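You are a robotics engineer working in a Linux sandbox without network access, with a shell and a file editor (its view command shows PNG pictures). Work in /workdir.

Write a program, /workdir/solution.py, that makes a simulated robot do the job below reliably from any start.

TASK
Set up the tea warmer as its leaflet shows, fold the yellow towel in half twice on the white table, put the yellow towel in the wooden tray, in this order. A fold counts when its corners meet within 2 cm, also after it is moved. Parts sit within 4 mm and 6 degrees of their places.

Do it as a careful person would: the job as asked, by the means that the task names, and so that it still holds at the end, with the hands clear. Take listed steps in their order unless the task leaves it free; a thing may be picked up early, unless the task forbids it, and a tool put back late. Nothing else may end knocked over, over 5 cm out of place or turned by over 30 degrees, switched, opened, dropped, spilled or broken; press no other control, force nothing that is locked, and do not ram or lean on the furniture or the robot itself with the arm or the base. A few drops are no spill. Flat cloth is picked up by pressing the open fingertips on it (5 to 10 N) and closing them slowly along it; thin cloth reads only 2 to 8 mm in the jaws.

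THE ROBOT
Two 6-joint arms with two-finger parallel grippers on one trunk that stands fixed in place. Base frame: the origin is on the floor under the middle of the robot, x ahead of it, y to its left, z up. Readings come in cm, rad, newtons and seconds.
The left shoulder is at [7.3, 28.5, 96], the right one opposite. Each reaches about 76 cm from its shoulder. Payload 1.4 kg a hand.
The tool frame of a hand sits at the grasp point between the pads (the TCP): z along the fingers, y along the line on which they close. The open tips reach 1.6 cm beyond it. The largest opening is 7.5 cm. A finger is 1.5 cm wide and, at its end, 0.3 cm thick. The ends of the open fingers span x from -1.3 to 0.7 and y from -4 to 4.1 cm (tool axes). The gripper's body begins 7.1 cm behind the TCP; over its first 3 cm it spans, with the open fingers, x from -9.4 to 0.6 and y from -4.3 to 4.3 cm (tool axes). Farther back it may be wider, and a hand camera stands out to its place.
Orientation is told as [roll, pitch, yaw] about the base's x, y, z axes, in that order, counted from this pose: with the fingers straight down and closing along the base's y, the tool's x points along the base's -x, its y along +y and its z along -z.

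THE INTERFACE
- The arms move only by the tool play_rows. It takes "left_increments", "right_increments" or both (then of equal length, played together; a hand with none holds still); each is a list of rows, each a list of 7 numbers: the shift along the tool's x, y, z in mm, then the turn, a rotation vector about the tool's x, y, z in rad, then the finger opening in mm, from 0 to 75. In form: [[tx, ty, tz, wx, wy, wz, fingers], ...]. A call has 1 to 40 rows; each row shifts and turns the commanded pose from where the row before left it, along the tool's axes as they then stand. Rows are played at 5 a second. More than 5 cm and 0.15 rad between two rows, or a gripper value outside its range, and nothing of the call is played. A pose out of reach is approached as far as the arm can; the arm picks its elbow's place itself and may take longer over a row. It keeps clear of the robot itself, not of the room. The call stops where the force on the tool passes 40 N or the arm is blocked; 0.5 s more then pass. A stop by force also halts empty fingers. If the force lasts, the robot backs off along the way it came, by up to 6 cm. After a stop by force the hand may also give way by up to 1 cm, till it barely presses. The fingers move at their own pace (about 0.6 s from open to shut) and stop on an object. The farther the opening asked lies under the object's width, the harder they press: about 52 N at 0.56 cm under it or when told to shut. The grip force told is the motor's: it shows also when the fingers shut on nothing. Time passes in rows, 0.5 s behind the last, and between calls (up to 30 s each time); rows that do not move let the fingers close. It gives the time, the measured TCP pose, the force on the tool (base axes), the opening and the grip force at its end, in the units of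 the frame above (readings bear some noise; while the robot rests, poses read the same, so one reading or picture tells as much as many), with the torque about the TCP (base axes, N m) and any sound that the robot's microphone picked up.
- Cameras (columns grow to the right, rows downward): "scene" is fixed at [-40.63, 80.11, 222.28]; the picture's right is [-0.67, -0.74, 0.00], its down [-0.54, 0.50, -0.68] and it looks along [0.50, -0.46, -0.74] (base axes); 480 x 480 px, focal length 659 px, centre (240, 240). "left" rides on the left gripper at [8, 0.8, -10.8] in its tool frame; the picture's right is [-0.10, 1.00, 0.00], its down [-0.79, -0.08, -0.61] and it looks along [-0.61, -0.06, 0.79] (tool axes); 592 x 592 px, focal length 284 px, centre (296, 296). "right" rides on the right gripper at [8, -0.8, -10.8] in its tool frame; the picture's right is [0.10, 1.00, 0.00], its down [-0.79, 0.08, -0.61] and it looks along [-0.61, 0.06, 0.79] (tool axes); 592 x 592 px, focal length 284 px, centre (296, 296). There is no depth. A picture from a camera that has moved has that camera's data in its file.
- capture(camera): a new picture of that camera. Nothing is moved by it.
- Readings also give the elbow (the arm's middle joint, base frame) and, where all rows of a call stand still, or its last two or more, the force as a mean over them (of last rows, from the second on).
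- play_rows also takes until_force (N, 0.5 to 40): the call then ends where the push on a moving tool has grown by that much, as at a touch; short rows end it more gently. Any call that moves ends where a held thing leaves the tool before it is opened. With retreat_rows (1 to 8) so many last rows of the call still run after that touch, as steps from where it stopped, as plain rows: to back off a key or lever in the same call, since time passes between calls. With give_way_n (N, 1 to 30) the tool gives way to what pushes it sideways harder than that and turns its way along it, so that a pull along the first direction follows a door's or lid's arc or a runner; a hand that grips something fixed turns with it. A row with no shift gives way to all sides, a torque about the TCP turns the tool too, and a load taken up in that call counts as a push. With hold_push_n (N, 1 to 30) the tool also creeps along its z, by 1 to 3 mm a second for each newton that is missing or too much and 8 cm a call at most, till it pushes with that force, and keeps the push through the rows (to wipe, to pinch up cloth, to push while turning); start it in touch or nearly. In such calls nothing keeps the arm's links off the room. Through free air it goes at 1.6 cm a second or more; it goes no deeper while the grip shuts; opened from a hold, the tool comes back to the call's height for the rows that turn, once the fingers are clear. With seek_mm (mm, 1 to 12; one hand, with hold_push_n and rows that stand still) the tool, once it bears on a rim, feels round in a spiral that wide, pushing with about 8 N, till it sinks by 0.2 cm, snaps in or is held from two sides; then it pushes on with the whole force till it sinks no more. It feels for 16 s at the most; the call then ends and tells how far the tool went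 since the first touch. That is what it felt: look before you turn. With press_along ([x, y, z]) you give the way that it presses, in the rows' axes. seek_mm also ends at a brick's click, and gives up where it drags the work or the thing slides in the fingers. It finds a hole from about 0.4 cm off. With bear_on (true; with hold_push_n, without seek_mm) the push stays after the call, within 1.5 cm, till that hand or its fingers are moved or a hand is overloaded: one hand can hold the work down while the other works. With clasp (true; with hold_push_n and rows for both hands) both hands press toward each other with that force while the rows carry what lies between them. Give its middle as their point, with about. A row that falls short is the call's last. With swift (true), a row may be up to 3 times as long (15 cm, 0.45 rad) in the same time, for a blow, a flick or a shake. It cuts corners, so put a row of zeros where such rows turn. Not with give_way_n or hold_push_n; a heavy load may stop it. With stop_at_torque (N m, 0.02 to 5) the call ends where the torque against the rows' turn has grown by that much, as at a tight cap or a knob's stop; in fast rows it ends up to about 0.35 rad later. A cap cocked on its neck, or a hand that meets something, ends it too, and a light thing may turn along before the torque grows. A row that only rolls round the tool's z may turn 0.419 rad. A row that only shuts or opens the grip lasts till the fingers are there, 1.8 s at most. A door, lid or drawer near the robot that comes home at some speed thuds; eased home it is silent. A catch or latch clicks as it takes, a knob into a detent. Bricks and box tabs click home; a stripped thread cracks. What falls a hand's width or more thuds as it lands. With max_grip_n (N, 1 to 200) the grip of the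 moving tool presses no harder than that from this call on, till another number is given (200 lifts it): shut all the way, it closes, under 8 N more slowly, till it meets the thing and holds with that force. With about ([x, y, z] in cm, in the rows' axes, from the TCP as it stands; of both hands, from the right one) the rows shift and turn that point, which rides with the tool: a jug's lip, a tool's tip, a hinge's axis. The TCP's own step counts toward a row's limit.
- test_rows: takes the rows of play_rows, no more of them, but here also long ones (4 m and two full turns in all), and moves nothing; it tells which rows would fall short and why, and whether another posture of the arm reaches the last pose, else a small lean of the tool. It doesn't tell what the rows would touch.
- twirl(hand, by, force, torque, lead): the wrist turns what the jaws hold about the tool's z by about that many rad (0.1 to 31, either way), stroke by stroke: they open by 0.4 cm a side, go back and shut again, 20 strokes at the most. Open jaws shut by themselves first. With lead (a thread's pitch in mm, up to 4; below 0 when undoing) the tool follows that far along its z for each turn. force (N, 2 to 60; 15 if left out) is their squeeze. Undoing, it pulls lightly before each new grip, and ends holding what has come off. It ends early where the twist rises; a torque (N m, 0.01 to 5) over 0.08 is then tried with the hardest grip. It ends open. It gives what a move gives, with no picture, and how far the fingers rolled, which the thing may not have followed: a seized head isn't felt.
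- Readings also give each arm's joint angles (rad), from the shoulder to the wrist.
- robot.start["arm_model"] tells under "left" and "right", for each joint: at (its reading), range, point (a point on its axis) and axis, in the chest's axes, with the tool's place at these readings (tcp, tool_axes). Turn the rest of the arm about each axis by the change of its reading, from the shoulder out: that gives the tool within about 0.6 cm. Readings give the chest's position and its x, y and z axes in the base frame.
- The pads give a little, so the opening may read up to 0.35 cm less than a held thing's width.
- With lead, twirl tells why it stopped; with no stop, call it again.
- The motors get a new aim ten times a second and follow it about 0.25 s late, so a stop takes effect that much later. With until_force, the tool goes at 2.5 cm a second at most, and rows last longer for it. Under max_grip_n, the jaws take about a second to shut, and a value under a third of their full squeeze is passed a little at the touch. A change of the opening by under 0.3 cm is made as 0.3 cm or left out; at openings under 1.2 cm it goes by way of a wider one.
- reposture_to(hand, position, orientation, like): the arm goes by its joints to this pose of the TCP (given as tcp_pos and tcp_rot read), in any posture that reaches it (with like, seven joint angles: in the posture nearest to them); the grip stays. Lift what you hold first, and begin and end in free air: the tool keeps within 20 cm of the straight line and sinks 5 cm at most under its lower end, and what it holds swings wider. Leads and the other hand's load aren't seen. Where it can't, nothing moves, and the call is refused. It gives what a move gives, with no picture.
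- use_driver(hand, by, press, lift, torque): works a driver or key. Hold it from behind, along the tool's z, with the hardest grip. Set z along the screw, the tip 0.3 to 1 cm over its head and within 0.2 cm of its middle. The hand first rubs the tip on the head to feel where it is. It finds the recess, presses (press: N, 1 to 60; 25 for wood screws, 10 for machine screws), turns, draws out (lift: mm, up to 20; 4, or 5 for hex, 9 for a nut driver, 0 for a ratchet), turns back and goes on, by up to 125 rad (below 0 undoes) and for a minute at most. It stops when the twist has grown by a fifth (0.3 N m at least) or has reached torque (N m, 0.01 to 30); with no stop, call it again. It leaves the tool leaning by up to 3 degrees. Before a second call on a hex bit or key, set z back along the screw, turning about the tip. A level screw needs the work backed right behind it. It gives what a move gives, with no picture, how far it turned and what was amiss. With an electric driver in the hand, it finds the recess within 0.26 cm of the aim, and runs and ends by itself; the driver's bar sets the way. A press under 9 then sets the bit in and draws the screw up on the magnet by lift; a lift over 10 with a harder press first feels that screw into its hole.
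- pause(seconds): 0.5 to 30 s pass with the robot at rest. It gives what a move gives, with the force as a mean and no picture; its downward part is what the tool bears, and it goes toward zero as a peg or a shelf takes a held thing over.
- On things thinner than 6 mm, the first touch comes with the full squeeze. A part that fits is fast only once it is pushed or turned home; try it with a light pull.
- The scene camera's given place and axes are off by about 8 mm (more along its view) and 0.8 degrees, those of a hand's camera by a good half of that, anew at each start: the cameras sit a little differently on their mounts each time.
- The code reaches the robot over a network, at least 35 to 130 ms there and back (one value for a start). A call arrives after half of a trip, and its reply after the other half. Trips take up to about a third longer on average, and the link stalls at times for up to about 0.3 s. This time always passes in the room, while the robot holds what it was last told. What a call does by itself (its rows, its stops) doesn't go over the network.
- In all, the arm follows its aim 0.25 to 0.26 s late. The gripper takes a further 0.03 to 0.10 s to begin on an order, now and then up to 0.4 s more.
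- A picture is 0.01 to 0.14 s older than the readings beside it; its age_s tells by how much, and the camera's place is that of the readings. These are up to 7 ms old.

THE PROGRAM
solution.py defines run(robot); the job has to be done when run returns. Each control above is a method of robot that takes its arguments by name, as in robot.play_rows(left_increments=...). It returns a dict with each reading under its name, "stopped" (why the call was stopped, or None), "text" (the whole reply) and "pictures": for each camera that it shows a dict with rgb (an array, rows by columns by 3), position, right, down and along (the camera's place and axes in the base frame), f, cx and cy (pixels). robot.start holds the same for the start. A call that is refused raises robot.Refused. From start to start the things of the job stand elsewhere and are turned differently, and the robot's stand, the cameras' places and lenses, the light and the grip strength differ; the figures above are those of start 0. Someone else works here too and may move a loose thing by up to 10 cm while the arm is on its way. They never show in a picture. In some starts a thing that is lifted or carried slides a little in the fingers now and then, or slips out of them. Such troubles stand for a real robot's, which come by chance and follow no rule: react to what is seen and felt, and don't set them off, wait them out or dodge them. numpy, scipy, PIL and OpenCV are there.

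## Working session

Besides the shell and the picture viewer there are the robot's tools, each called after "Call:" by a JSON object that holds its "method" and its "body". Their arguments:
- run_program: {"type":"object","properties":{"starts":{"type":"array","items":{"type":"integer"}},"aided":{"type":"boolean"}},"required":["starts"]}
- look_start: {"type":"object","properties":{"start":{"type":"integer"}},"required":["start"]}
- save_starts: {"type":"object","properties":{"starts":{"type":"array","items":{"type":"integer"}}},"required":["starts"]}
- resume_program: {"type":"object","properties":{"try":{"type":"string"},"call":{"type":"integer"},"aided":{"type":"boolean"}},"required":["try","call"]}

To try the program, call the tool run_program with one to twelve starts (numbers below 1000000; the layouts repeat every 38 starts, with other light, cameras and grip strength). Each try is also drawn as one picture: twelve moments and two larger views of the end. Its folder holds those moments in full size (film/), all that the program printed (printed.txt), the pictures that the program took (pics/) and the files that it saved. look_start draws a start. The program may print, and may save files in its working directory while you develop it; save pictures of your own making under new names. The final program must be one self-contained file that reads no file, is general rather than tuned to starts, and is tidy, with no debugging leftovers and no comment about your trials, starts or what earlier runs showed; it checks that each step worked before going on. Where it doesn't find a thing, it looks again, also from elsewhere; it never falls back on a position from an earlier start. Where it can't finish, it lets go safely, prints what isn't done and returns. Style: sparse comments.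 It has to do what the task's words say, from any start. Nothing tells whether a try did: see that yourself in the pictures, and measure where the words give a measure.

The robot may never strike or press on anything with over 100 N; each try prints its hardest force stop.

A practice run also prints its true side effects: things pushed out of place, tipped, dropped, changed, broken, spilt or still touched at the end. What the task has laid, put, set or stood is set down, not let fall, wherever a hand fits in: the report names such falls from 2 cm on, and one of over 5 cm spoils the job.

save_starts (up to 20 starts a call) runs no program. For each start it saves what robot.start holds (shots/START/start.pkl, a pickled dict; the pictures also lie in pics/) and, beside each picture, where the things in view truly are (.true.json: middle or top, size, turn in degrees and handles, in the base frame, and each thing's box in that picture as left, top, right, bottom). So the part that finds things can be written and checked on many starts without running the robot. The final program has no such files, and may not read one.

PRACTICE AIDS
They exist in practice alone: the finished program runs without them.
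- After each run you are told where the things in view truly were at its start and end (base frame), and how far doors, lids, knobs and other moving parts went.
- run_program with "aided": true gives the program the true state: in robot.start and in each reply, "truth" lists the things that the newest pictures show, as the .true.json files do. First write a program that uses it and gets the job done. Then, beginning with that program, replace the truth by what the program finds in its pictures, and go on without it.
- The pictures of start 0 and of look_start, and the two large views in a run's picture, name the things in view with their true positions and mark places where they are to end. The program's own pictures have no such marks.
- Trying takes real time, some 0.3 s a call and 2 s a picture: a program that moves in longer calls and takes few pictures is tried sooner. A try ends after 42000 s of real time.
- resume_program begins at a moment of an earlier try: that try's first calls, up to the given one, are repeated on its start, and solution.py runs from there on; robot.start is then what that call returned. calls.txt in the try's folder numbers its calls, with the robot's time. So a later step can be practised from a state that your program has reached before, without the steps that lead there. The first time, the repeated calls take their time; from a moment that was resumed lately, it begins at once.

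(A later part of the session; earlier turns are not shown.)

```bash
cd /workdir && cat src/c_vision.py
```

```text
# ---------------------------------------------------------------- pictures

HAND = 15  # label of the fingers in a rendering; parts are numbered from 1
CLEAR_ROWS = 385  # below this row a hand camera sees its own gripper


def ramp(v, low, high):
    return np.clip((v - low) / (high - low), 0, 1)


class View:
    """A white-balanced picture with the pose of its camera."""

    def __init__(self, picture, white):
        self.rgb = picture['rgb']
        self.f, self.centre = picture['f'], np.array([picture['cx'], picture['cy']])
        self.pose = pose(picture['position'], turn(turn_of(np.c_[picture['right'], picture['down'], picture['along']])))
        image = cv2.GaussianBlur(self.rgb.astype(np.float32), (0, 0), 0.7)
        pixels = image[:CLEAR_ROWS:3, ::3].reshape(-1, 3) + 1
        if white is None:
            white = np.median(image[470:560, 230:370], axis=(0, 1))
        for spread in (0.2, 0.1, 0.06):
            ratio = pixels / white
            level = ratio.mean(1)
            neutral = np.ptp(ratio, axis=1) < spread * level
            neutral &= level > 0.65 * np.percentile(level, 90)
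            if neutral.sum() > 300:
                white = np.median(pixels[neutral], axis=0)
        self.white = white
        self.image = image / white.astype(np.float32)
        self.likeness = {}

    def project(self, X):
        Y = (X - self.pose[:3, 3]) @ self.pose[:3, :3]
        return Y[..., :2] / np.maximum(Y[..., 2:], 0.5) * self.f + self.centre, Y[..., 2]

    def on_plane(self, pixels, z):
        rays = np.insert((np.asarray(pixels) - self.centre) / self.f, 2, 1.0, axis=-1) @ self.pose[:3, :3].T
        return self.pose[:3, 3] + rays * (z - self.pose[2, 3]) / np.minimum(rays[..., 2:], -0.05)

    def like(self, colour):
        """How much each pixel looks like the colour, from 0 to 1."""
        if not self.likeness:
            r, g, b = cv2.split(cv2.GaussianBlur(self.image, (0, 0), 1.0))
            level = (r + g + b) / 3
            green, yellow = (g - r) / (level + 0.1), ((r + g) / 2 - b) / (level + 0.1)
            neutral = ramp(green, 0.18, 0.08) * ramp(yellow, 0.25, 0.12)
            ground = cv2.blur(cv2.dilate(cv2.medianBlur(level, 5), np.ones((15, 15))), (15, 15))
            self.likeness = {
                'green': ramp(green, 0.08, 0.2) * ramp(yellow - green, 0.25, 0.1),
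                'yellow': ramp(yellow, 0.12, 0.3) * ramp(green, 0.05, -0.02),
                'olive': ramp(yellow, 0.15, 0.3) * ramp(green, -0.06, 0.0) * ramp(yellow - green, 0.05, 0.2) * ramp(level, 0.7, 0.55),
                'brown': ramp(-green, 0.2, 0.35) * ramp(level, 0.75, 0.6),
                'table': ramp(np.hypot(green, yellow), 0.11, 0.07) * ramp(level, 0.25, 0.4),
                'black': ramp(level, 0.6, 0.4) * neutral,
                'grey': ramp(level / ground, 0.92, 0.72) * neutral * ramp(level, 0.15, 0.3),
            }
        return self.likeness[colour]


def lookup(image, pixels, outside=0):
    """Nearest values of a half-size or full-size map of the picture."""
    at = np.floor(pixels * (image.shape[1] / 592)).astype(int)
    inside = (at >= 0).all(-1) & (at[..., 0] < image.shape[1]) & (at[..., 1] < image.shape[0])
    return np.where(inside, image[at[..., 1] * inside, at[..., 0] * inside], outside)


def render(view, clouds):
    """Half-size depth and label maps of labelled point clouds."""
    key = np.full((CLEAR_ROWS // 2, 296), 1e7, np.float32)
    for label, cloud in clouds:
        u, depth = view.project(cloud)
        keep = (depth > 2) & (u >= 0).all(1) & (u[:, 0] < 592) & (u[:, 1] < CLEAR_ROWS - 1)
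        u = (u[keep] / 2).astype(int)
        np.minimum.at(key.ravel(), u[:, 1] * 296 + u[:, 0], (np.round(depth[keep] * 50) * 16 + label).astype(np.float32))
    key = cv2.erode(key, np.ones((3, 3))).astype(int)
    return key // 16 / 50, key % 16


def edge_offsets(image, pixels, normals, channels, reach):
    """Where along each normal its channel drops most sharply, and by how much."""
    s = np.arange(-np.ceil(reach.max()) - 2, np.ceil(reach.max()) + 2.1, 0.5)
    at = (pixels[:, None] + s[:, None] * normals[:, None] - 0.5).astype(np.float32)
    values = cv2.remap(image, at[..., 0], at[..., 1], cv2.INTER_LINEAR, borderMode=cv2.BORDER_REPLICATE)
    values = (values * channels[:, None]).sum(2)
    drop, s = values[:, :-4] - values[:, 4:], s[2:-2]
    drop = np.where((channels > 0).all(1, keepdims=True), abs(drop), drop)
    near = s / reach[:, None]
    i, j = np.arange(len(drop)), (drop * np.exp(-0.5 * near ** 2) * (abs(near) <= 1)).argmax(1)
    for _ in range(3):
        j = np.clip(j, 1, len(s) - 2)
        j = np.clip(j + (drop[i, j + 1] > drop[i, j]) - (drop[i, j - 1] > drop[i, j]), 1, len(s) - 2)
    a, b, c = drop[i, j - 1], drop[i, j], drop[i, j + 1]
    return s[j] + 0.5 * np.clip(0.5 * (a - c) / np.minimum(a - 2 * b + c, -1e-6), -1, 1), b


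def image_normals(view, X, N):
    """Pixels, unit normals in the picture, and pixels per cm of shift, for edge points X with normals N."""
    u, depth = view.project(X)
    n = (N @ view.pose[:3, :3])[:, :2]
    return u, unit(n), N * (view.f / np.maximum(depth, 0.5) / np.maximum(norm(n, axis=1), 1e-3))[:, None]


def camera_mount(view, reading, opening):
    """The camera's pose in the frame of the fingers, fitted to their outline in a picture of the empty hand."""
    sides = []
    for s in (1, -1):
        corners = (FINGER_OUTLINE + [0, opening / 2, 0]) * [1, s, 1]
        for a, b, n in zip(corners, corners[1:], (12, 12, 2, 4, 22)):
            sides += [np.r_[a + (b - a) * t, (b - a) * s] for t in 0.05 + 0.9 * (np.arange(n) + 0.5) / n]
    X, tangents = np.split(np.array(sides), 2, axis=1)
    nominal = view.pose = inv(reading) @ view.pose
    prior = np.repeat([0.35, 0.005], 3) ** -2.0
    for reach in (24, 18, 14, 10, 6, 4, 3, 2, 2):
        N = unit(np.cross(tangents, X - view.pose[:3, 3]))
        u, n, a = image_normals(view, X, N * np.sign(N[0, 1]))
        image = np.log(view.image + 0.25) if reach > 4 else view.image * 1.6
        e, strength = edge_offsets(image, u, n, np.tile(DARK, (len(X), 1)), np.full(len(X), reach))
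        w = (strength > 0.1) / (1 + (e / max(0.5, reach / 2.5)) ** 2) ** 2 / 0.09
        J = -np.c_[a, np.cross(X - view.pose[:3, 3], a)]
        step = np.linalg.solve(J.T @ (J * w[:, None]) + np.diag(prior), J.T @ (w * e) + prior * gap(view.pose, nominal))
        view.pose = nudged(view.pose, step)
    return view.pose, np.mean((abs(e) < 0.8) & (strength > 0.1))


# ---------------------------------------------------------------- what is where

OUTLINE_CHANNEL = {'green': GREEN, 'yellow': YELLOW, 'black': DARK, 'grey': DARK, 'olive': np.array([-0.3, 0.0, -0.7]),
                   'brown': np.array([0.4, -0.5, -0.5])}
ON_TABLE = (0.5, 0.5, 0.02, 0.002, 0.002, 0.04)


class World:
    """One Kalman filter over the arms' errors and the parts' poses, fed by edges in the hand cameras' pictures."""

    def __init__(self, arms):
        self.arms = arms
        self.things = all_things()
        self.slots, size = {}, 0
        for item, n in [(arm, len(Arm.SPREAD)) for arm in arms] + [(thing, 6) for thing in self.things.values()]:
            self.slots[item], size = slice(size, size + n), size + n
        self.cov = np.eye(size)
        for arm in arms:
            self.forget(arm, Arm.SPREAD)

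    def forget(self, item, spread):
        slot = self.slots[item]
        self.cov[slot], self.cov[:, slot] = 0, 0
        self.cov[slot, slot] = np.diag(np.square(spread))

    def loosen(self, item, spread):
        slot = self.slots[item]
        self.cov[slot, slot] += np.diag(np.square(spread))

    def arm_moved(self, arm, before):
        local = slice(self.slots[arm].stop - 6, self.slots[arm].stop)
        keep = arm.persistence(before)
        arm.errors[-6:] *= keep
        self.cov[local] *= keep
        self.cov[:, local] *= keep
        self.cov[local, local] += np.diag((1 - keep ** 2) * Arm.SPREAD[-6:] ** 2)

    def put(self, thing, T, spread, holder=None):
        thing.pose, thing.holder = T if holder is None else inv(holder.pose) @ T, holder
        self.forget(thing, spread)

    def known(self):
        return [thing for thing in self.things.values() if thing.pose is not None]

    def clearance(self, poses, opening, skip=(), held=None, fingers=COARSE_FINGER):
        """For each pose of a hand, how far it and what it holds stay from the parts."""
        clouds = [both_fingers(fingers, opening), HAND_BODY] + ([apply(held.pose, held.tree.data[::5])] if held else [])
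        slack = np.concatenate([np.full(len(cloud), s) for cloud, s in zip(clouds, (0.1, 0.6, 0.2))])
        T = np.array(poses)
        X = np.vstack(clouds) @ T[:, :3, :3].transpose(0, 2, 1) + T[:, None, :3, 3]
        room = np.where(slack > 0.5, X[..., 2] - TABLE - 1, 3.0)
        for thing in self.known():
            if thing.holder is None and thing not in skip:
                Y = apply(inv(thing.pose), X)
                near = (Y[..., 2] < thing.height + 3) & (norm(Y[..., :2], axis=2) < thing.radius + 3)
                distance = thing.tree.query(Y[near], distance_upper_bound=3.6)[0]
                room[near] = np.minimum(room[near], distance - np.broadcast_to(slack, near.shape)[near])
        return room.min(1)

    def snapshot(self):
        return self.cov.copy(), [arm.errors.copy() for arm in self.arms], [thing.pose for thing in self.things.values()]

    def restore(self, snapshot):
        self.cov = snapshot[0].copy()
        for arm, errors in zip(self.arms, snapshot[1]):
            arm.errors = errors.copy()
        for thing, T in zip(self.things.values(), snapshot[2]):
            thing.pose = T

    def correct(self, x):
        for arm in self.arms:
            arm.errors = arm.errors + x[self.slots[arm]]
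        for thing in self.known():
            thing.pose = nudged(thing.pose, x[self.slots[thing]])

    def rendering(self, view, arm, things):
        view.pose = arm.pose @ arm.mount
        labels = list(self.things.values())
        clouds = [(labels.index(thing) + 1, apply(thing.place, thing.cloud)) for thing in things]
        return render(view, clouds + [(HAND, apply(arm.pose, both_fingers(FINGER, arm.width)))])

    def visible_edges(self, view, arm, things):
        depths, labels = self.rendering(view, arm, self.known())
        colours = np.array(['table'] + [thing.colour for thing in self.things.values()] + ['hand'] * HAND)
        near_hand = cv2.dilate((labels == HAND).astype(np.uint8), np.ones((3, 3)))
        found = {}
        for thing in things:
            T = thing.place
            E = thing.edges(apply(inv(T), view.pose[:3, 3]))
            X = apply(T, E[:, :3])
            u, n, _ = image_normals(view, X, E[:, 3:6] @ T[:3, :3].T)
            depth = view.project(X)[1]
            outline = ~E[:, 6:].any(1)
            behind, within = colours[lookup(labels, u + 6 * n)], lookup(labels, u - 2 * n)
            ok = (u > 5).all(1) & (u[:, 0] < 587) & (depth > 3) & (lookup(near_hand, u, 1) == 0)
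            ok &= (within == list(self.things).index(thing.name) + 1) & (lookup(depths, u) > depth - np.where(outline, 3.0, 1.0))
            ok &= ~outline | ((behind != thing.colour) & (behind != 'hand') & (lookup(depths, u + 6 * n) > depth - 0.5))
            E[outline, 6:] = OUTLINE_CHANNEL.get(thing.colour, 0)
            if thing.colour in ('black', 'grey'):
                E[outline & (behind == 'green'), 6:] = -GREEN
            if ok.sum() >= 12:
                first = np.unique(np.c_[u[ok] // 4, outline[ok]], axis=0, return_index=True)[1]
                found[thing] = E[ok][first]
        return found

    def fit(self, view, arm, things):
        """Updates the filter from one picture. Gives, for each part in view, the share of its edges that were met."""
        prior, x = np.linalg.inv(self.cov), np.zeros(len(self.cov))
        for stage, widest in enumerate((28, 18, 11, 7, 4, 3, 2, 2)):
            view.pose = arm.pose @ arm.mount
            if stage in (0, 2, 4):
                edges = self.visible_edges(view, arm, things)
            info, pull, met = prior.copy(), -prior @ x, {}
            for thing, E in edges.items():
                T = thing.place
                X = apply(T, E[:, :3])
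                u, n, a = image_normals(view, X, E[:, 3:6] @ T[:3, :3].T)
                J = np.zeros((len(E), len(x)))
                J[:, self.slots[thing]] = np.c_[a, np.cross(X - T[:3, 3], a)]
                if thing.holder is arm:
                    J[:, self.slots[thing]] = J[:, self.slots[thing]] @ np.kron(np.eye(2), arm.pose[:3, :3])
                else:
                    J[:, self.slots[arm]] = -np.c_[a, np.cross(X - arm.pose[:3, 3], a)] @ arm.error_terms
                reach = np.clip(3 * np.sqrt(((J @ self.cov) * J).sum(1)) + 2, 2, widest)
                e, strength = edge_offsets(view.image, u, n, E[:, 6:], reach)
                noise = np.hypot(0.35, 0.025 * norm(a, axis=1))
                w = ramp(strength, 0.025, 0.1) / (1 + (e / np.maximum(1.3 * noise, reach / 3)) ** 2) ** 2
                w *= min(1, 40 / len(E)) / noise ** 2
                info += J.T @ (J * w[:, None])
                pull += J.T @ (w * e)
                met[thing] = np.mean((strength > 0.04) & (abs(e) < 0.6 + 1.5 * noise))
            step = np.linalg.solve(info, pull)
            x += step
            self.correct(step)
        self.cov = np.linalg.inv(info)
        self.cov = (self.cov + self.cov.T) / 2
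        view.pose = arm.pose @ arm.mount
        view.edges = edges
        return met

    def match(self, view, thing, E, origins, free):
        """Colour contrast across the edges E for each origin, scaled down where they are hidden."""
        steps = (-0.9, 0.5) if thing.colour in ('green', 'brown') and len(origins) > 1 else (-0.3, 0.3)
        inner, outer = (view.project(origins[:, None] + E[:, :3] + s * E[:, 3:6])[0] for s in steps)
        seen = lookup(free, inner) & lookup(free, outer)
        like = view.like(thing.colour)
        contrast = ((lookup(like, inner) - lookup(like, outer)) * seen).sum(1)
        score = contrast / np.maximum(seen.sum(1), 0.75 * len(E))
        if thing.colour == 'yellow':
            halo = view.project(origins[:, None] + around(17) * (thing.radius + 1.3) + UP)[0]
            seen = lookup(free, halo)
            score *= ramp((lookup(view.like('table'), halo) * seen).sum(1) / np.maximum(seen.sum(1), 1), 0.35, 0.65)
        return score

    def candidates(self, view, arm, thing, z, low, high):
        others = [other for other in self.known() if other is not thing and other.name != 'dish']
        free = self.rendering(view, arm, others)[1] == 0
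        grid = np.stack(np.meshgrid(*[np.arange(-3.8, 4, 0.4)] * 2, [0.0]), -1).reshape(-1, 3)
        tiles = np.stack(np.meshgrid(*(np.arange(a + 4, b + 3.9, 8) for a, b in zip(low, high)), [z]), -1).reshape(-1, 3)
        origins, scores = [tiles[:1]], [0]
        for tile in tiles[(abs(view.project(tiles)[0] - [296, 190]) < [380, 270]).all(1)]:
            E = thing.edges(view.pose[:3, 3] - tile, 1 if thing.symmetry in (90, 360) else None)
            E = E[~E[:, 6:].any(1)] if thing.outlined else E[~(E[:, 6:] > 0).all(1)]
            E = E[outermost(E, view.pose[:3, 3] - tile)] if thing.colour != 'black' else E
            origins.append(tile + grid)
            scores.append(self.match(view, thing, E[::max(1, len(E) // 45)], origins[-1], free))
        origins, scores = np.vstack(origins), np.hstack(scores) * 1.0
        scores *= ((origins[:, :2] > low) & (origins[:, :2] < high)).all(1)
        for _ in range(3):
            best = scores.argmax()
            if scores[best] < 0.45:
                return
            yield origins[best], scores[best]
            scores[norm(origins - origins[best], axis=1) < 3] = 0

    def scan_yaw(self, view, arm, thing):
        """Turns a part about its axis to where its notches, arms or handle show best."""
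        free = self.rendering(view, arm, [])[1] == 0
        origin = thing.place[:3, 3]
        if thing.name == 'warmer':
            u = view.project(origin + around(721)[:-1, None] * np.linspace(5.72, 6.0, 4)[:, None] + 5 * UP)[0]
            at = (u - 0.5).astype(np.float32)
            rim = np.log(cv2.remap(view.image, at[..., 0], at[..., 1], cv2.INTER_LINEAR).mean(1) + 0.05)
            seen = ndimage.minimum_filter1d(lookup(free, u).all(1), 21, mode='wrap')
            odd = ramp(norm(rim - ndimage.median_filter(rim, (61, 1), mode='wrap'), axis=1), 0.05, 0.25) * seen
            window = 1.5 * (abs(np.arange(-30, 31)) <= 10) - 0.5
            scores = ndimage.convolve1d(odd, window / 42, mode='wrap').reshape(4, -1).sum(0)
            yaws = np.arange(180) / 2
        else:
            yaws, scores = np.arange(0, thing.symmetry, thing.symmetry / 90), []
            for yaw in yaws:
                R = turn(UP * np.radians(yaw))
                E = thing.edges((view.pose[:3, 3] - origin) @ R)
                E = E[norm(E[:, :2], axis=1) > (2.6 if thing.name == 'grate' else 6.0)][::3]
                scores.append(self.match(view, thing, np.c_[E[:, :3] @ R.T, E[:, 3:6] @ R.T], origin[None], free)[0])
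        return yaws[np.argmax(scores)], np.max(scores)

    def find(self, view, arm, thing, low, high, z=TABLE, needed=0.42):
        """Searches a rectangle for a part standing at height z and takes the best fit into the filter."""
        thing.pose, thing.holder = None, None
        before, best = self.snapshot(), (needed, None)
        for origin, score in list(self.candidates(view, arm, thing, z, low, high)):
            if score < best[0]:
                break
            self.restore(before)
            self.put(thing, pose(origin), ON_TABLE)
            if thing.symmetry:
                if thing.colour == 'green':
                    self.fit(view, arm, self.known())
                origin = thing.pose[:3, 3]
                yaw = self.scan_yaw(view, arm, thing)[0] if thing.name != 'tray' else 0.0
                self.restore(before)
                self.put(thing, pose(origin, turn(UP * np.radians(yaw))), ON_TABLE)
            met = self.fit(view, arm, self.known())
            log('     cand', thing.name, origin, round(score, 2), {t.name: round(float(m), 2) for t, m in met.items()})
            if met.get(thing, 0) ** 2 * score > best[0]:
                best = met[thing] ** 2 * score, self.snapshot()
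        self.restore(best[1] or before)
        return best[1] is not None


def outermost(E, eye):
    """Which edges lie on the hull of the whole figure."""
    rays = E[:, :3] - eye
    rays = rays[:, :2] / rays[:, 2:]
    sides = ConvexHull(rays).equations
    return (rays @ sides[:, :2].T + sides[:, 2]).max(1) > -0.15 / eye[2]
```

```bash
cd /workdir && cat src/e_tea.py dev/rec.py dev/x2.py dev/x3.py tools/build.sh
```

```text
# ---------------------------------------------------------------- the tea warmer

# part: what it goes on, height of its place over that, gripped width, fingertip height on it, spare opening, grip force
Step = namedtuple('Step', 'base seat width tip spare force')
STEPS = {
    'tealight': Step('warmer', 0.6, 3.8, 0.7, 1.4, 14),
    'grate': Step('warmer', 4.2, 4.64, 0.25, 1.2, 35),
    'teapot': Step('warmer', 5.38, 6.56, 8.1, 0.94, 45),
    'ginger': Step('teapot', 0.5, 2.14, 0.7, 1.4, 10),
    'infuser': Step('teapot', 3.0, 6.4, 5.4, 1.1, 20),
    'ball': Step('infuser', 0.15, 3.2, 1.1, 1.3, 7),
    'lid': Step('infuser', 5.2, 2.24, 2.55, 1.6, 25),
}
SEARCH_POSES = [(36, -36, 99, 0, 15), (28, -42, 97, -10, 5), (30, -22, 96, 15, 8), (44, -46, 96, -20, 25),
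                (27, -58, 96, -25, 5), (44, -22, 96, 20, 25), (24, -28, 95, 0, 0), (28, -6, 95, 30, 8),
                (42, -60, 94, -35, 25), (42, -6, 94, 35, 25)]
FINGERTIP = np.array([0.65, 0.0, 1.57])


def grip_pose(origin, step, yaw, lean):
    tip = origin + UP * step.tip - heading(yaw) * max(0.15, 0.65 * (1 - lean / 35))
    return aim(tip - aim(0, yaw, lean)[:3, :3] @ FINGERTIP, yaw, lean)


class TeaWarmer:
    def __init__(self, worker):
        self.worker, self.world, self.things, self.arm = worker, worker.world, worker.things, worker.right
        self.wanted = [self.things[name] for name in ('teapot', 'warmer', 'grate', 'lid', 'tealight', 'ball', 'infuser', 'ginger')]
        self.placed = []

    def missing(self):
        return [thing for thing in self.wanted if thing.pose is None]

    def search(self, view):
        for thing in self.missing():
            warmer = self.things['warmer']
            far = 72 if warmer.pose is None else min(72, warmer.pose[0, 3] + 13)
            if self.world.find(view, self.arm, thing, (18, -78), (far, 14), TABLE + 0.4 * (thing.name == 'ball')):
                if thing.name == 'ball' and self.things['dish'].pose is None:
                    self.world.put(self.things['dish'], raised(thing.pose, -0.4), ON_TABLE)

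    def look(self, *watched):
        """Takes a picture; loose parts that are no longer where they were are searched for anew."""
        view = self.worker.look(self.arm, *watched)
        for thing in view.lost:
            loose = thing in self.wanted and thing.holder is None and thing not in self.placed
            if loose and (thing in watched or len(view.edges_before[thing]) > 40):
                log('   LOST', thing.name)
                thing.pose = None
        self.search(view)
        return view

    def survey(self, least=0):
        for count, (x, y, z, yaw, lean) in enumerate(SEARCH_POSES * 2):
            if count >= least and not self.missing():
                return
            self.worker.travel(self.arm, aim((x, y, z - 4 * (count >= len(SEARCH_POSES))), yaw, lean))
            self.look()
        if self.missing():
            raise Failed('cannot find the ' + ', '.join(thing.name for thing in self.missing()))

    def study(self, thing, yaws):
        """Close views that settle how a part is turned."""
        for yaw in yaws:
            self.survey()
            self.worker.travel(self.arm, self.worker.viewpoint(self.arm, thing.pose[:3, 3] + 5 * UP, 22 if thing.name == 'warmer' else 26, yaw))
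            view = self.look(thing)
            if thing.pose is not None:
                seen, score = self.world.scan_yaw(view, self.arm, thing)
                log('   study', thing.name, round(yaw_of(thing.pose), 1), seen, round(score, 2))
                if abs(wrap(seen - yaw_of(thing.pose), thing.symmetry)) > 3 and score > 0.4:
                    self.world.put(thing, pose(thing.pose[:3, 3], turn(UP * np.radians(seen))), ON_TABLE)
                    self.world.fit(view, self.arm, self.world.known())

    def goal(self, thing):
        step = STEPS[thing.name]
        return self.things[step.base].pose[:3, 3] + UP * step.seat

    def drop(self, T, opening):
        """How far above T the fingers have to stay to be clear of what they reach into."""
        heights = np.arange(0, 7, 0.1)
        blocked = self.world.clearance([raised(T, h) for h in heights], opening, [self.thing], fingers=FINGER[::3]) < 0.08
        return heights[blocked].max() + 0.1 if blocked.any() else 0.0

    def plan(self, thing):
        """Chooses the hand's yaw for picking, its yaw for placing and its lean."""
        arm, step, origin = self.arm, STEPS[thing.name], thing.pose[:3, 3]
        base_yaw, own_yaw = yaw_of(self.things['warmer'].pose), yaw_of(thing.pose)
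        free_yaws = np.arange(-90.0, 91, 10)
        picks = wrap(own_yaw + 45, 90) + np.array([-90, 0, 90]) if thing.name == 'grate' else free_yaws

        def merits(at, yaws, lean, opening, skip, lift):
            poses = [grip_pose(at, step, yaw, lean) for yaw in yaws]
            room = np.minimum(arm.room(poses), arm.room([raised(T, lift) for T in poses]) + 0.03)
            clear = np.min([self.world.clearance([raised(T, h) for T in poses], opening, skip) for h in (0, 2, 4)], axis=0)
            camera_x = np.array([apply(T, (10.6, 0, -12))[0] for T in poses])
            return (np.minimum(clear, 1.5) + 6 * np.minimum(clear - 0.5, 0) + 4 * np.minimum(room, 0.2) - 20 * (room < 0.03)
                    - abs(yaws - arm.bearing(at) / 2) / 150 - np.maximum(0, PLATFORM_EDGE - camera_x))

        options, goal = [], self.goal(thing)
        for lean in range(0, 41, 5):
            pick = merits(origin, picks, lean, step.width + step.spare, [thing], 4)
            for yaw, merit in zip(picks, pick):
                options.append((merit - abs(lean - 18) / 30, yaw, lean))
        options.sort(reverse=True)
        best, known = (-np.inf, None), {}
        for merit, yaw, lean in options[:40]:
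            if thing.symmetry:
                yaws = wrap(yaw + base_yaw - own_yaw, 90) + np.array([-90, 0, 90])
            else:
                yaws = free_yaws
            key = lean, round(yaws[0])
            if key not in known:
                deep = goal + UP * {'ginger': 3.5, 'ball': 2.5}.get(thing.name, 0)
                known[key] = merits(deep, yaws, lean, step.width + 0.6, [thing, *self.placed, self.things['warmer']], 5)
            place = known[key] - abs(yaws - yaw) / 300
            if thing.name == 'teapot':
                place -= abs(wrap(own_yaw + yaws - yaw + 135)) / 100
            if merit + place.max() > best[0]:
                best = merit + place.max(), (yaw, yaws[place.argmax()], lean)
        log('   plan', thing.name, round(best[0], 2), np.array(best[1]))
        return best[1]

    def pick(self, thing):
        """Grips and lifts the part. Gives the yaw planned for placing it, or None if it has to be tried anew."""
        worker, arm, step = self.worker, self.arm, STEPS[thing.name]
        self.survey()
        yaw, place_yaw, lean = self.plan(thing)
        planned = thing.pose
        arm.opening = min(7.5, step.width + step.spare)

        def target(height):
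            turned = wrap(yaw_of(thing.pose) - yaw_of(planned)) if thing.symmetry else 0
            return raised(grip_pose(thing.pose[:3, 3], step, yaw + turned, lean), height)

        worker.travel(arm, arm.within_reach([target(6)])[0])
        for height in (2.2, 0.0, None):
            self.look(thing)
            if self.missing() or norm(thing.pose[:3, 3] - planned[:3, 3]) > 1.2:
                worker.move(arm, arm.within_reach([raised(arm.pose, 4)])[0])
                return None
            if height is not None:
                worker.settle(arm, target(height), 0.15 if height else 0.1, 1.0)
        if norm(gap(arm.pose, target(0))[:3]) > 0.1:
            worker.settle(arm, target(0), 0.08)
        log('   at grip', gap(arm.pose, target(0))[:3])
        worker.jaws(arm, 0, 0, 0, max_grip_n=step.force)
        log('   gripped', arm.width)
        if abs(arm.width - step.width + 0.1) > 0.45:
            worker.jaws(arm, min(7.5, step.width + step.spare))
            worker.move(arm, raised(arm.pose, 4))
            return None
        rolls = 1e-3 if thing.name == 'ball' else 0.02
        self.world.put(thing, thing.pose, (0.12, 0.12, 0.12, rolls, rolls, 0.02), arm)
        thing.pose = shifted(thing.pose, [0, -apply(thing.pose, UP * step.tip)[1], 0])
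        self.look(thing)
        arm.load = 0.35 * (thing.name == 'teapot')
        worker.move(arm, arm.within_reach([raised(arm.pose, 2.5)])[0], 0.8)
        return place_yaw

    def hand_for(self, thing, yaw, height):
        """The tool pose that holds the part level, that high over its place."""
        place, tool = thing.place, self.arm.pose
        level = turn(np.cross(place[:3, 2], UP)) if thing.name != 'ball' else np.eye(3)
        swing = yaw - hand_yaw(tool)
        if thing.symmetry:
            swing += wrap(yaw_of(self.things['warmer'].pose) - yaw_of(place) - swing, 90)
        R = turn(UP * np.radians(swing)) @ level @ tool[:3, :3]
        return pose(self.goal(thing) + UP * height - R @ thing.pose[:3, 3], R)

    def offset(self, thing):
        d = thing.place[:3, 3] - self.goal(thing)
        turned = wrap(yaw_of(thing.place) - yaw_of(self.things['warmer'].pose), 90) if thing.symmetry else 0.0
        return np.r_[d, turned, tilt_of(thing.place)]

    def put_down(self, thing, yaw):
        worker, arm, step = self.worker, self.arm, STEPS[thing.name]
        base = self.things[step.base]
        self.thing = thing
        self.look(thing)
        entry = max(0.0, base.height - step.seat)
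        near = {'tealight': 0.7}.get(thing.name, entry + 0.35)
        worker.travel(arm, arm.within_reach([self.hand_for(thing, yaw, entry + 2)])[0], thing)
        self.look(thing, base)
        worker.settle(arm, self.hand_for(thing, yaw, near + 0.5), 0.15, 1.0)
        for _ in range(4):
            self.look(thing)
            log('   hover', self.offset(thing))
            if norm(self.offset(thing)[:2]) < 0.06 and abs(self.offset(thing)[3]) < 0.5 and self.offset(thing)[2] < near + 0.2:
                break
            worker.settle(arm, self.hand_for(thing, yaw, near), 0.05)
        opening = min(7.5, step.width + 0.6)
        drop = self.drop(self.hand_for(thing, yaw, 0), opening)
        log('   drop', drop)
        stopped = worker.move(arm, self.hand_for(thing, yaw, drop if drop else -0.15), 0.3, until_force=7)
        self.look(thing)
        log('   down', self.offset(thing), stopped)
        rest = pose(np.r_[thing.place[:2, 3], self.goal(thing)[2]], turn(UP * np.radians(yaw_of(thing.place))))
        worker.jaws(arm, opening, opening)
        arm.load = 0.0
        self.world.put(thing, rest, (0.2, 0.2, 0.1, 0.02, 0.02, 0.02))
        self.placed.append(thing)
        self.look(thing)
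        log('   released', self.offset(thing))
        worker.move(arm, arm.within_reach([raised(arm.pose, entry - drop + 4)])[0], 1.0)
        self.look(thing)
        log('   PLACED', thing.name, self.offset(thing))

    def set_up(self):
        self.survey(3)
        self.study(self.things['warmer'], (-30, 30))
        for name in STEPS:
            thing = self.things[name]
            log('== step', name)
            if name == 'teapot':
                self.study(thing, (0,))
            for _ in range(4):
                yaw = self.pick(thing)
                if yaw is not None:
                    self.put_down(thing, yaw)
                    break


PLATFORM_EDGE = 13.0


# ======== development wrapper ========
import pickle, time, traceback
np.set_printoptions(precision=2, suppress=True, linewidth=220)
_LOG = open('dev.txt', 'w', buffering=1)
def log(*a): print(*a, file=_LOG)
def _strip(r):
    r = dict(r)
    if 'pictures' in r: r['pictures'] = {c: {k: v for k, v in p.items() if k != 'rgb'} for c, p in r['pictures'].items()}
    return r
class Rec:
    def __init__(s, robot):
        s.r = robot; s.start = robot.start; s.Refused = robot.Refused; s.n = 0; s.truth = {}
        s.f = open('rec.pkl', 'wb'); pickle.dump(robot.start, s.f); s.note(robot.start)
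    def note(s, r):
        s.seen = [t['name'] for t in r.get('truth') or []]
        for t in r.get('truth') or []: s.truth[t['name']] = t
    def __getattr__(s, name):
        def call(**k):
            t = time.time(); s.n += 1
            r = getattr(s.r, name)(**k); s.note(r)
            pickle.dump((name, k, _strip(r)), s.f); s.f.flush()
            if name == 'play_rows':
                o = {a: b for a, b in k.items() if 'incre' not in a}
                for h in ('left', 'right'):
                    if h + '_increments' in k:
                        log(f'  #{s.n} t{r["clock"]:.0f} {h[0]} n{len(k[h+"_increments"])}', np.array(r[h + '_tcp_pos']), np.degrees(r[h + '_tcp_rot']).round(0), 'F', r[h + '_force'], 'w', r[h + '_width'], r[h + '_finger_force'], o or '', r['stopped'] or '', r.get('sound') or '', f'{time.time()-t:.1f}s')
            else: log(f'  #{s.n}', name, k, f'{time.time()-t:.1f}s')
            return r
        return call
_NAMES={'green tea warmer':'warmer','tealight':'tealight','cross grate':'grate','green teapot':'teapot','ginger piece':'ginger','steel infuser':'infuser','blooming tea ball':'ball','green teapot lid':'lid'}
def _overlay(view):
    im = view.rgb[:400].copy()
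    for th, E in view.edges_before.items():
        if th.pose is None: continue
        T = th.place; u, n, a = image_normals(view, apply(T, E[:, :3]), E[:, 3:6] @ T[:3, :3].T)
        e, b = edge_offsets(view.image, u, n, E[:, 6:], np.full(len(E), 3.)); ok = (b > .04) & (abs(e) < .6 + 1.5 * np.hypot(.35, .025 * norm(a, axis=1)))
        for q, k in zip(u, ok): cv2.circle(im, (int(q[0]), int(q[1])), 1, (0, 0, 255) if k else (255, 0, 0), -1)
    return im
def debug_look(worker, arm, view):
    log('     met', ' '.join(f'{t.name[:5]}:{m:.2f}/{len(view.edges.get(t, []))}' for t, m in view.met.items()), 'lost' if view.lost else '', [t.name for t in view.lost] or '')
    cv2.imwrite(f'ov_{worker.robot.n:03d}.jpg', _overlay(view)[..., ::-1], [1, 88])
def log_truth(robot, worker):
    T = {_NAMES[n]: t for n, t in robot.truth.items() if n in _NAMES}
    if 'warmer' in T:
        w = np.array(T['warmer']['centre'])
        log('TRUTH', ' '.join(f"{n}:{(np.array(t['centre']) - w).round(1).tolist()} y{t['yaw']:.0f} t{t['tilt']}" for n, t in T.items()))
def run(robot):
    robot = Rec(robot)
    try:
        worker = Worker(robot)
        worker.park(worker.left)
        TeaWarmer(worker).set_up()
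        robot.capture(camera='scene'); log_truth(robot, worker)
        worker.park(worker.right)
    except Exception:
        log(traceback.format_exc()); print(traceback.format_exc()[-300:])
def run(robot):
    robot = Rec(robot); w = Worker(robot); a = w.right; w.park(w.left); data = []
    def step(ds, tag):
        R = a.reading[:3, :3]
        w.play({a: [[*map(float, R.T @ np.array(d) * 10), 0, 0, 0, 75.] for d in ds]})
        data.append((tag, np.sum(ds, 0), a.reading[:3, 3].copy(), a.force.copy(), a.q.copy()))
    for P in ([58, -30, 88], [36, -45, 86]):
        w.travel(a, aim(P, 0, 20)); step([[0, 0, 0]], 'start')
        step([[0, 0, 0]] * 5, 'still'); step([[0, 0, 0]] * 10, 'still')
        for ax in np.eye(3):
            for s in (1, -1):
                for i in range(6): step([ax * s * .1], 'step')
        rng = np.random.default_rng(0)
        for i in range(8):
            d = rng.normal(size=3) * .2; step([d, 0 * d, 0 * d, 0 * d, 0 * d], 'wait')
        for i in range(8):
            d = rng.normal(size=3) * .2; amp = [.0] + [s * m for m in (.5, .35, .2, .1) for s in (1, 1, -1, -1)] + [0, 0]
            step([d] + [np.array([1, .7, 1]) * x for x in np.diff(amp)], 'dither')
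        for i in range(8):
            d = rng.normal(size=3) * .2; step([d + [0, 0, 1.2], [0, 0, 0], [0, 0, 0]] + [[0, 0, -.3]] * 4, 'down')
    pickle.dump(data, open('data.pkl', 'wb'))
#!/bin/sh
cd /workdir; cat src/*.py dev/rec.py dev/$1.py > solution.py; python -m pyflakes solution.py 2>/dev/null; python -m py_compile solution.py
```

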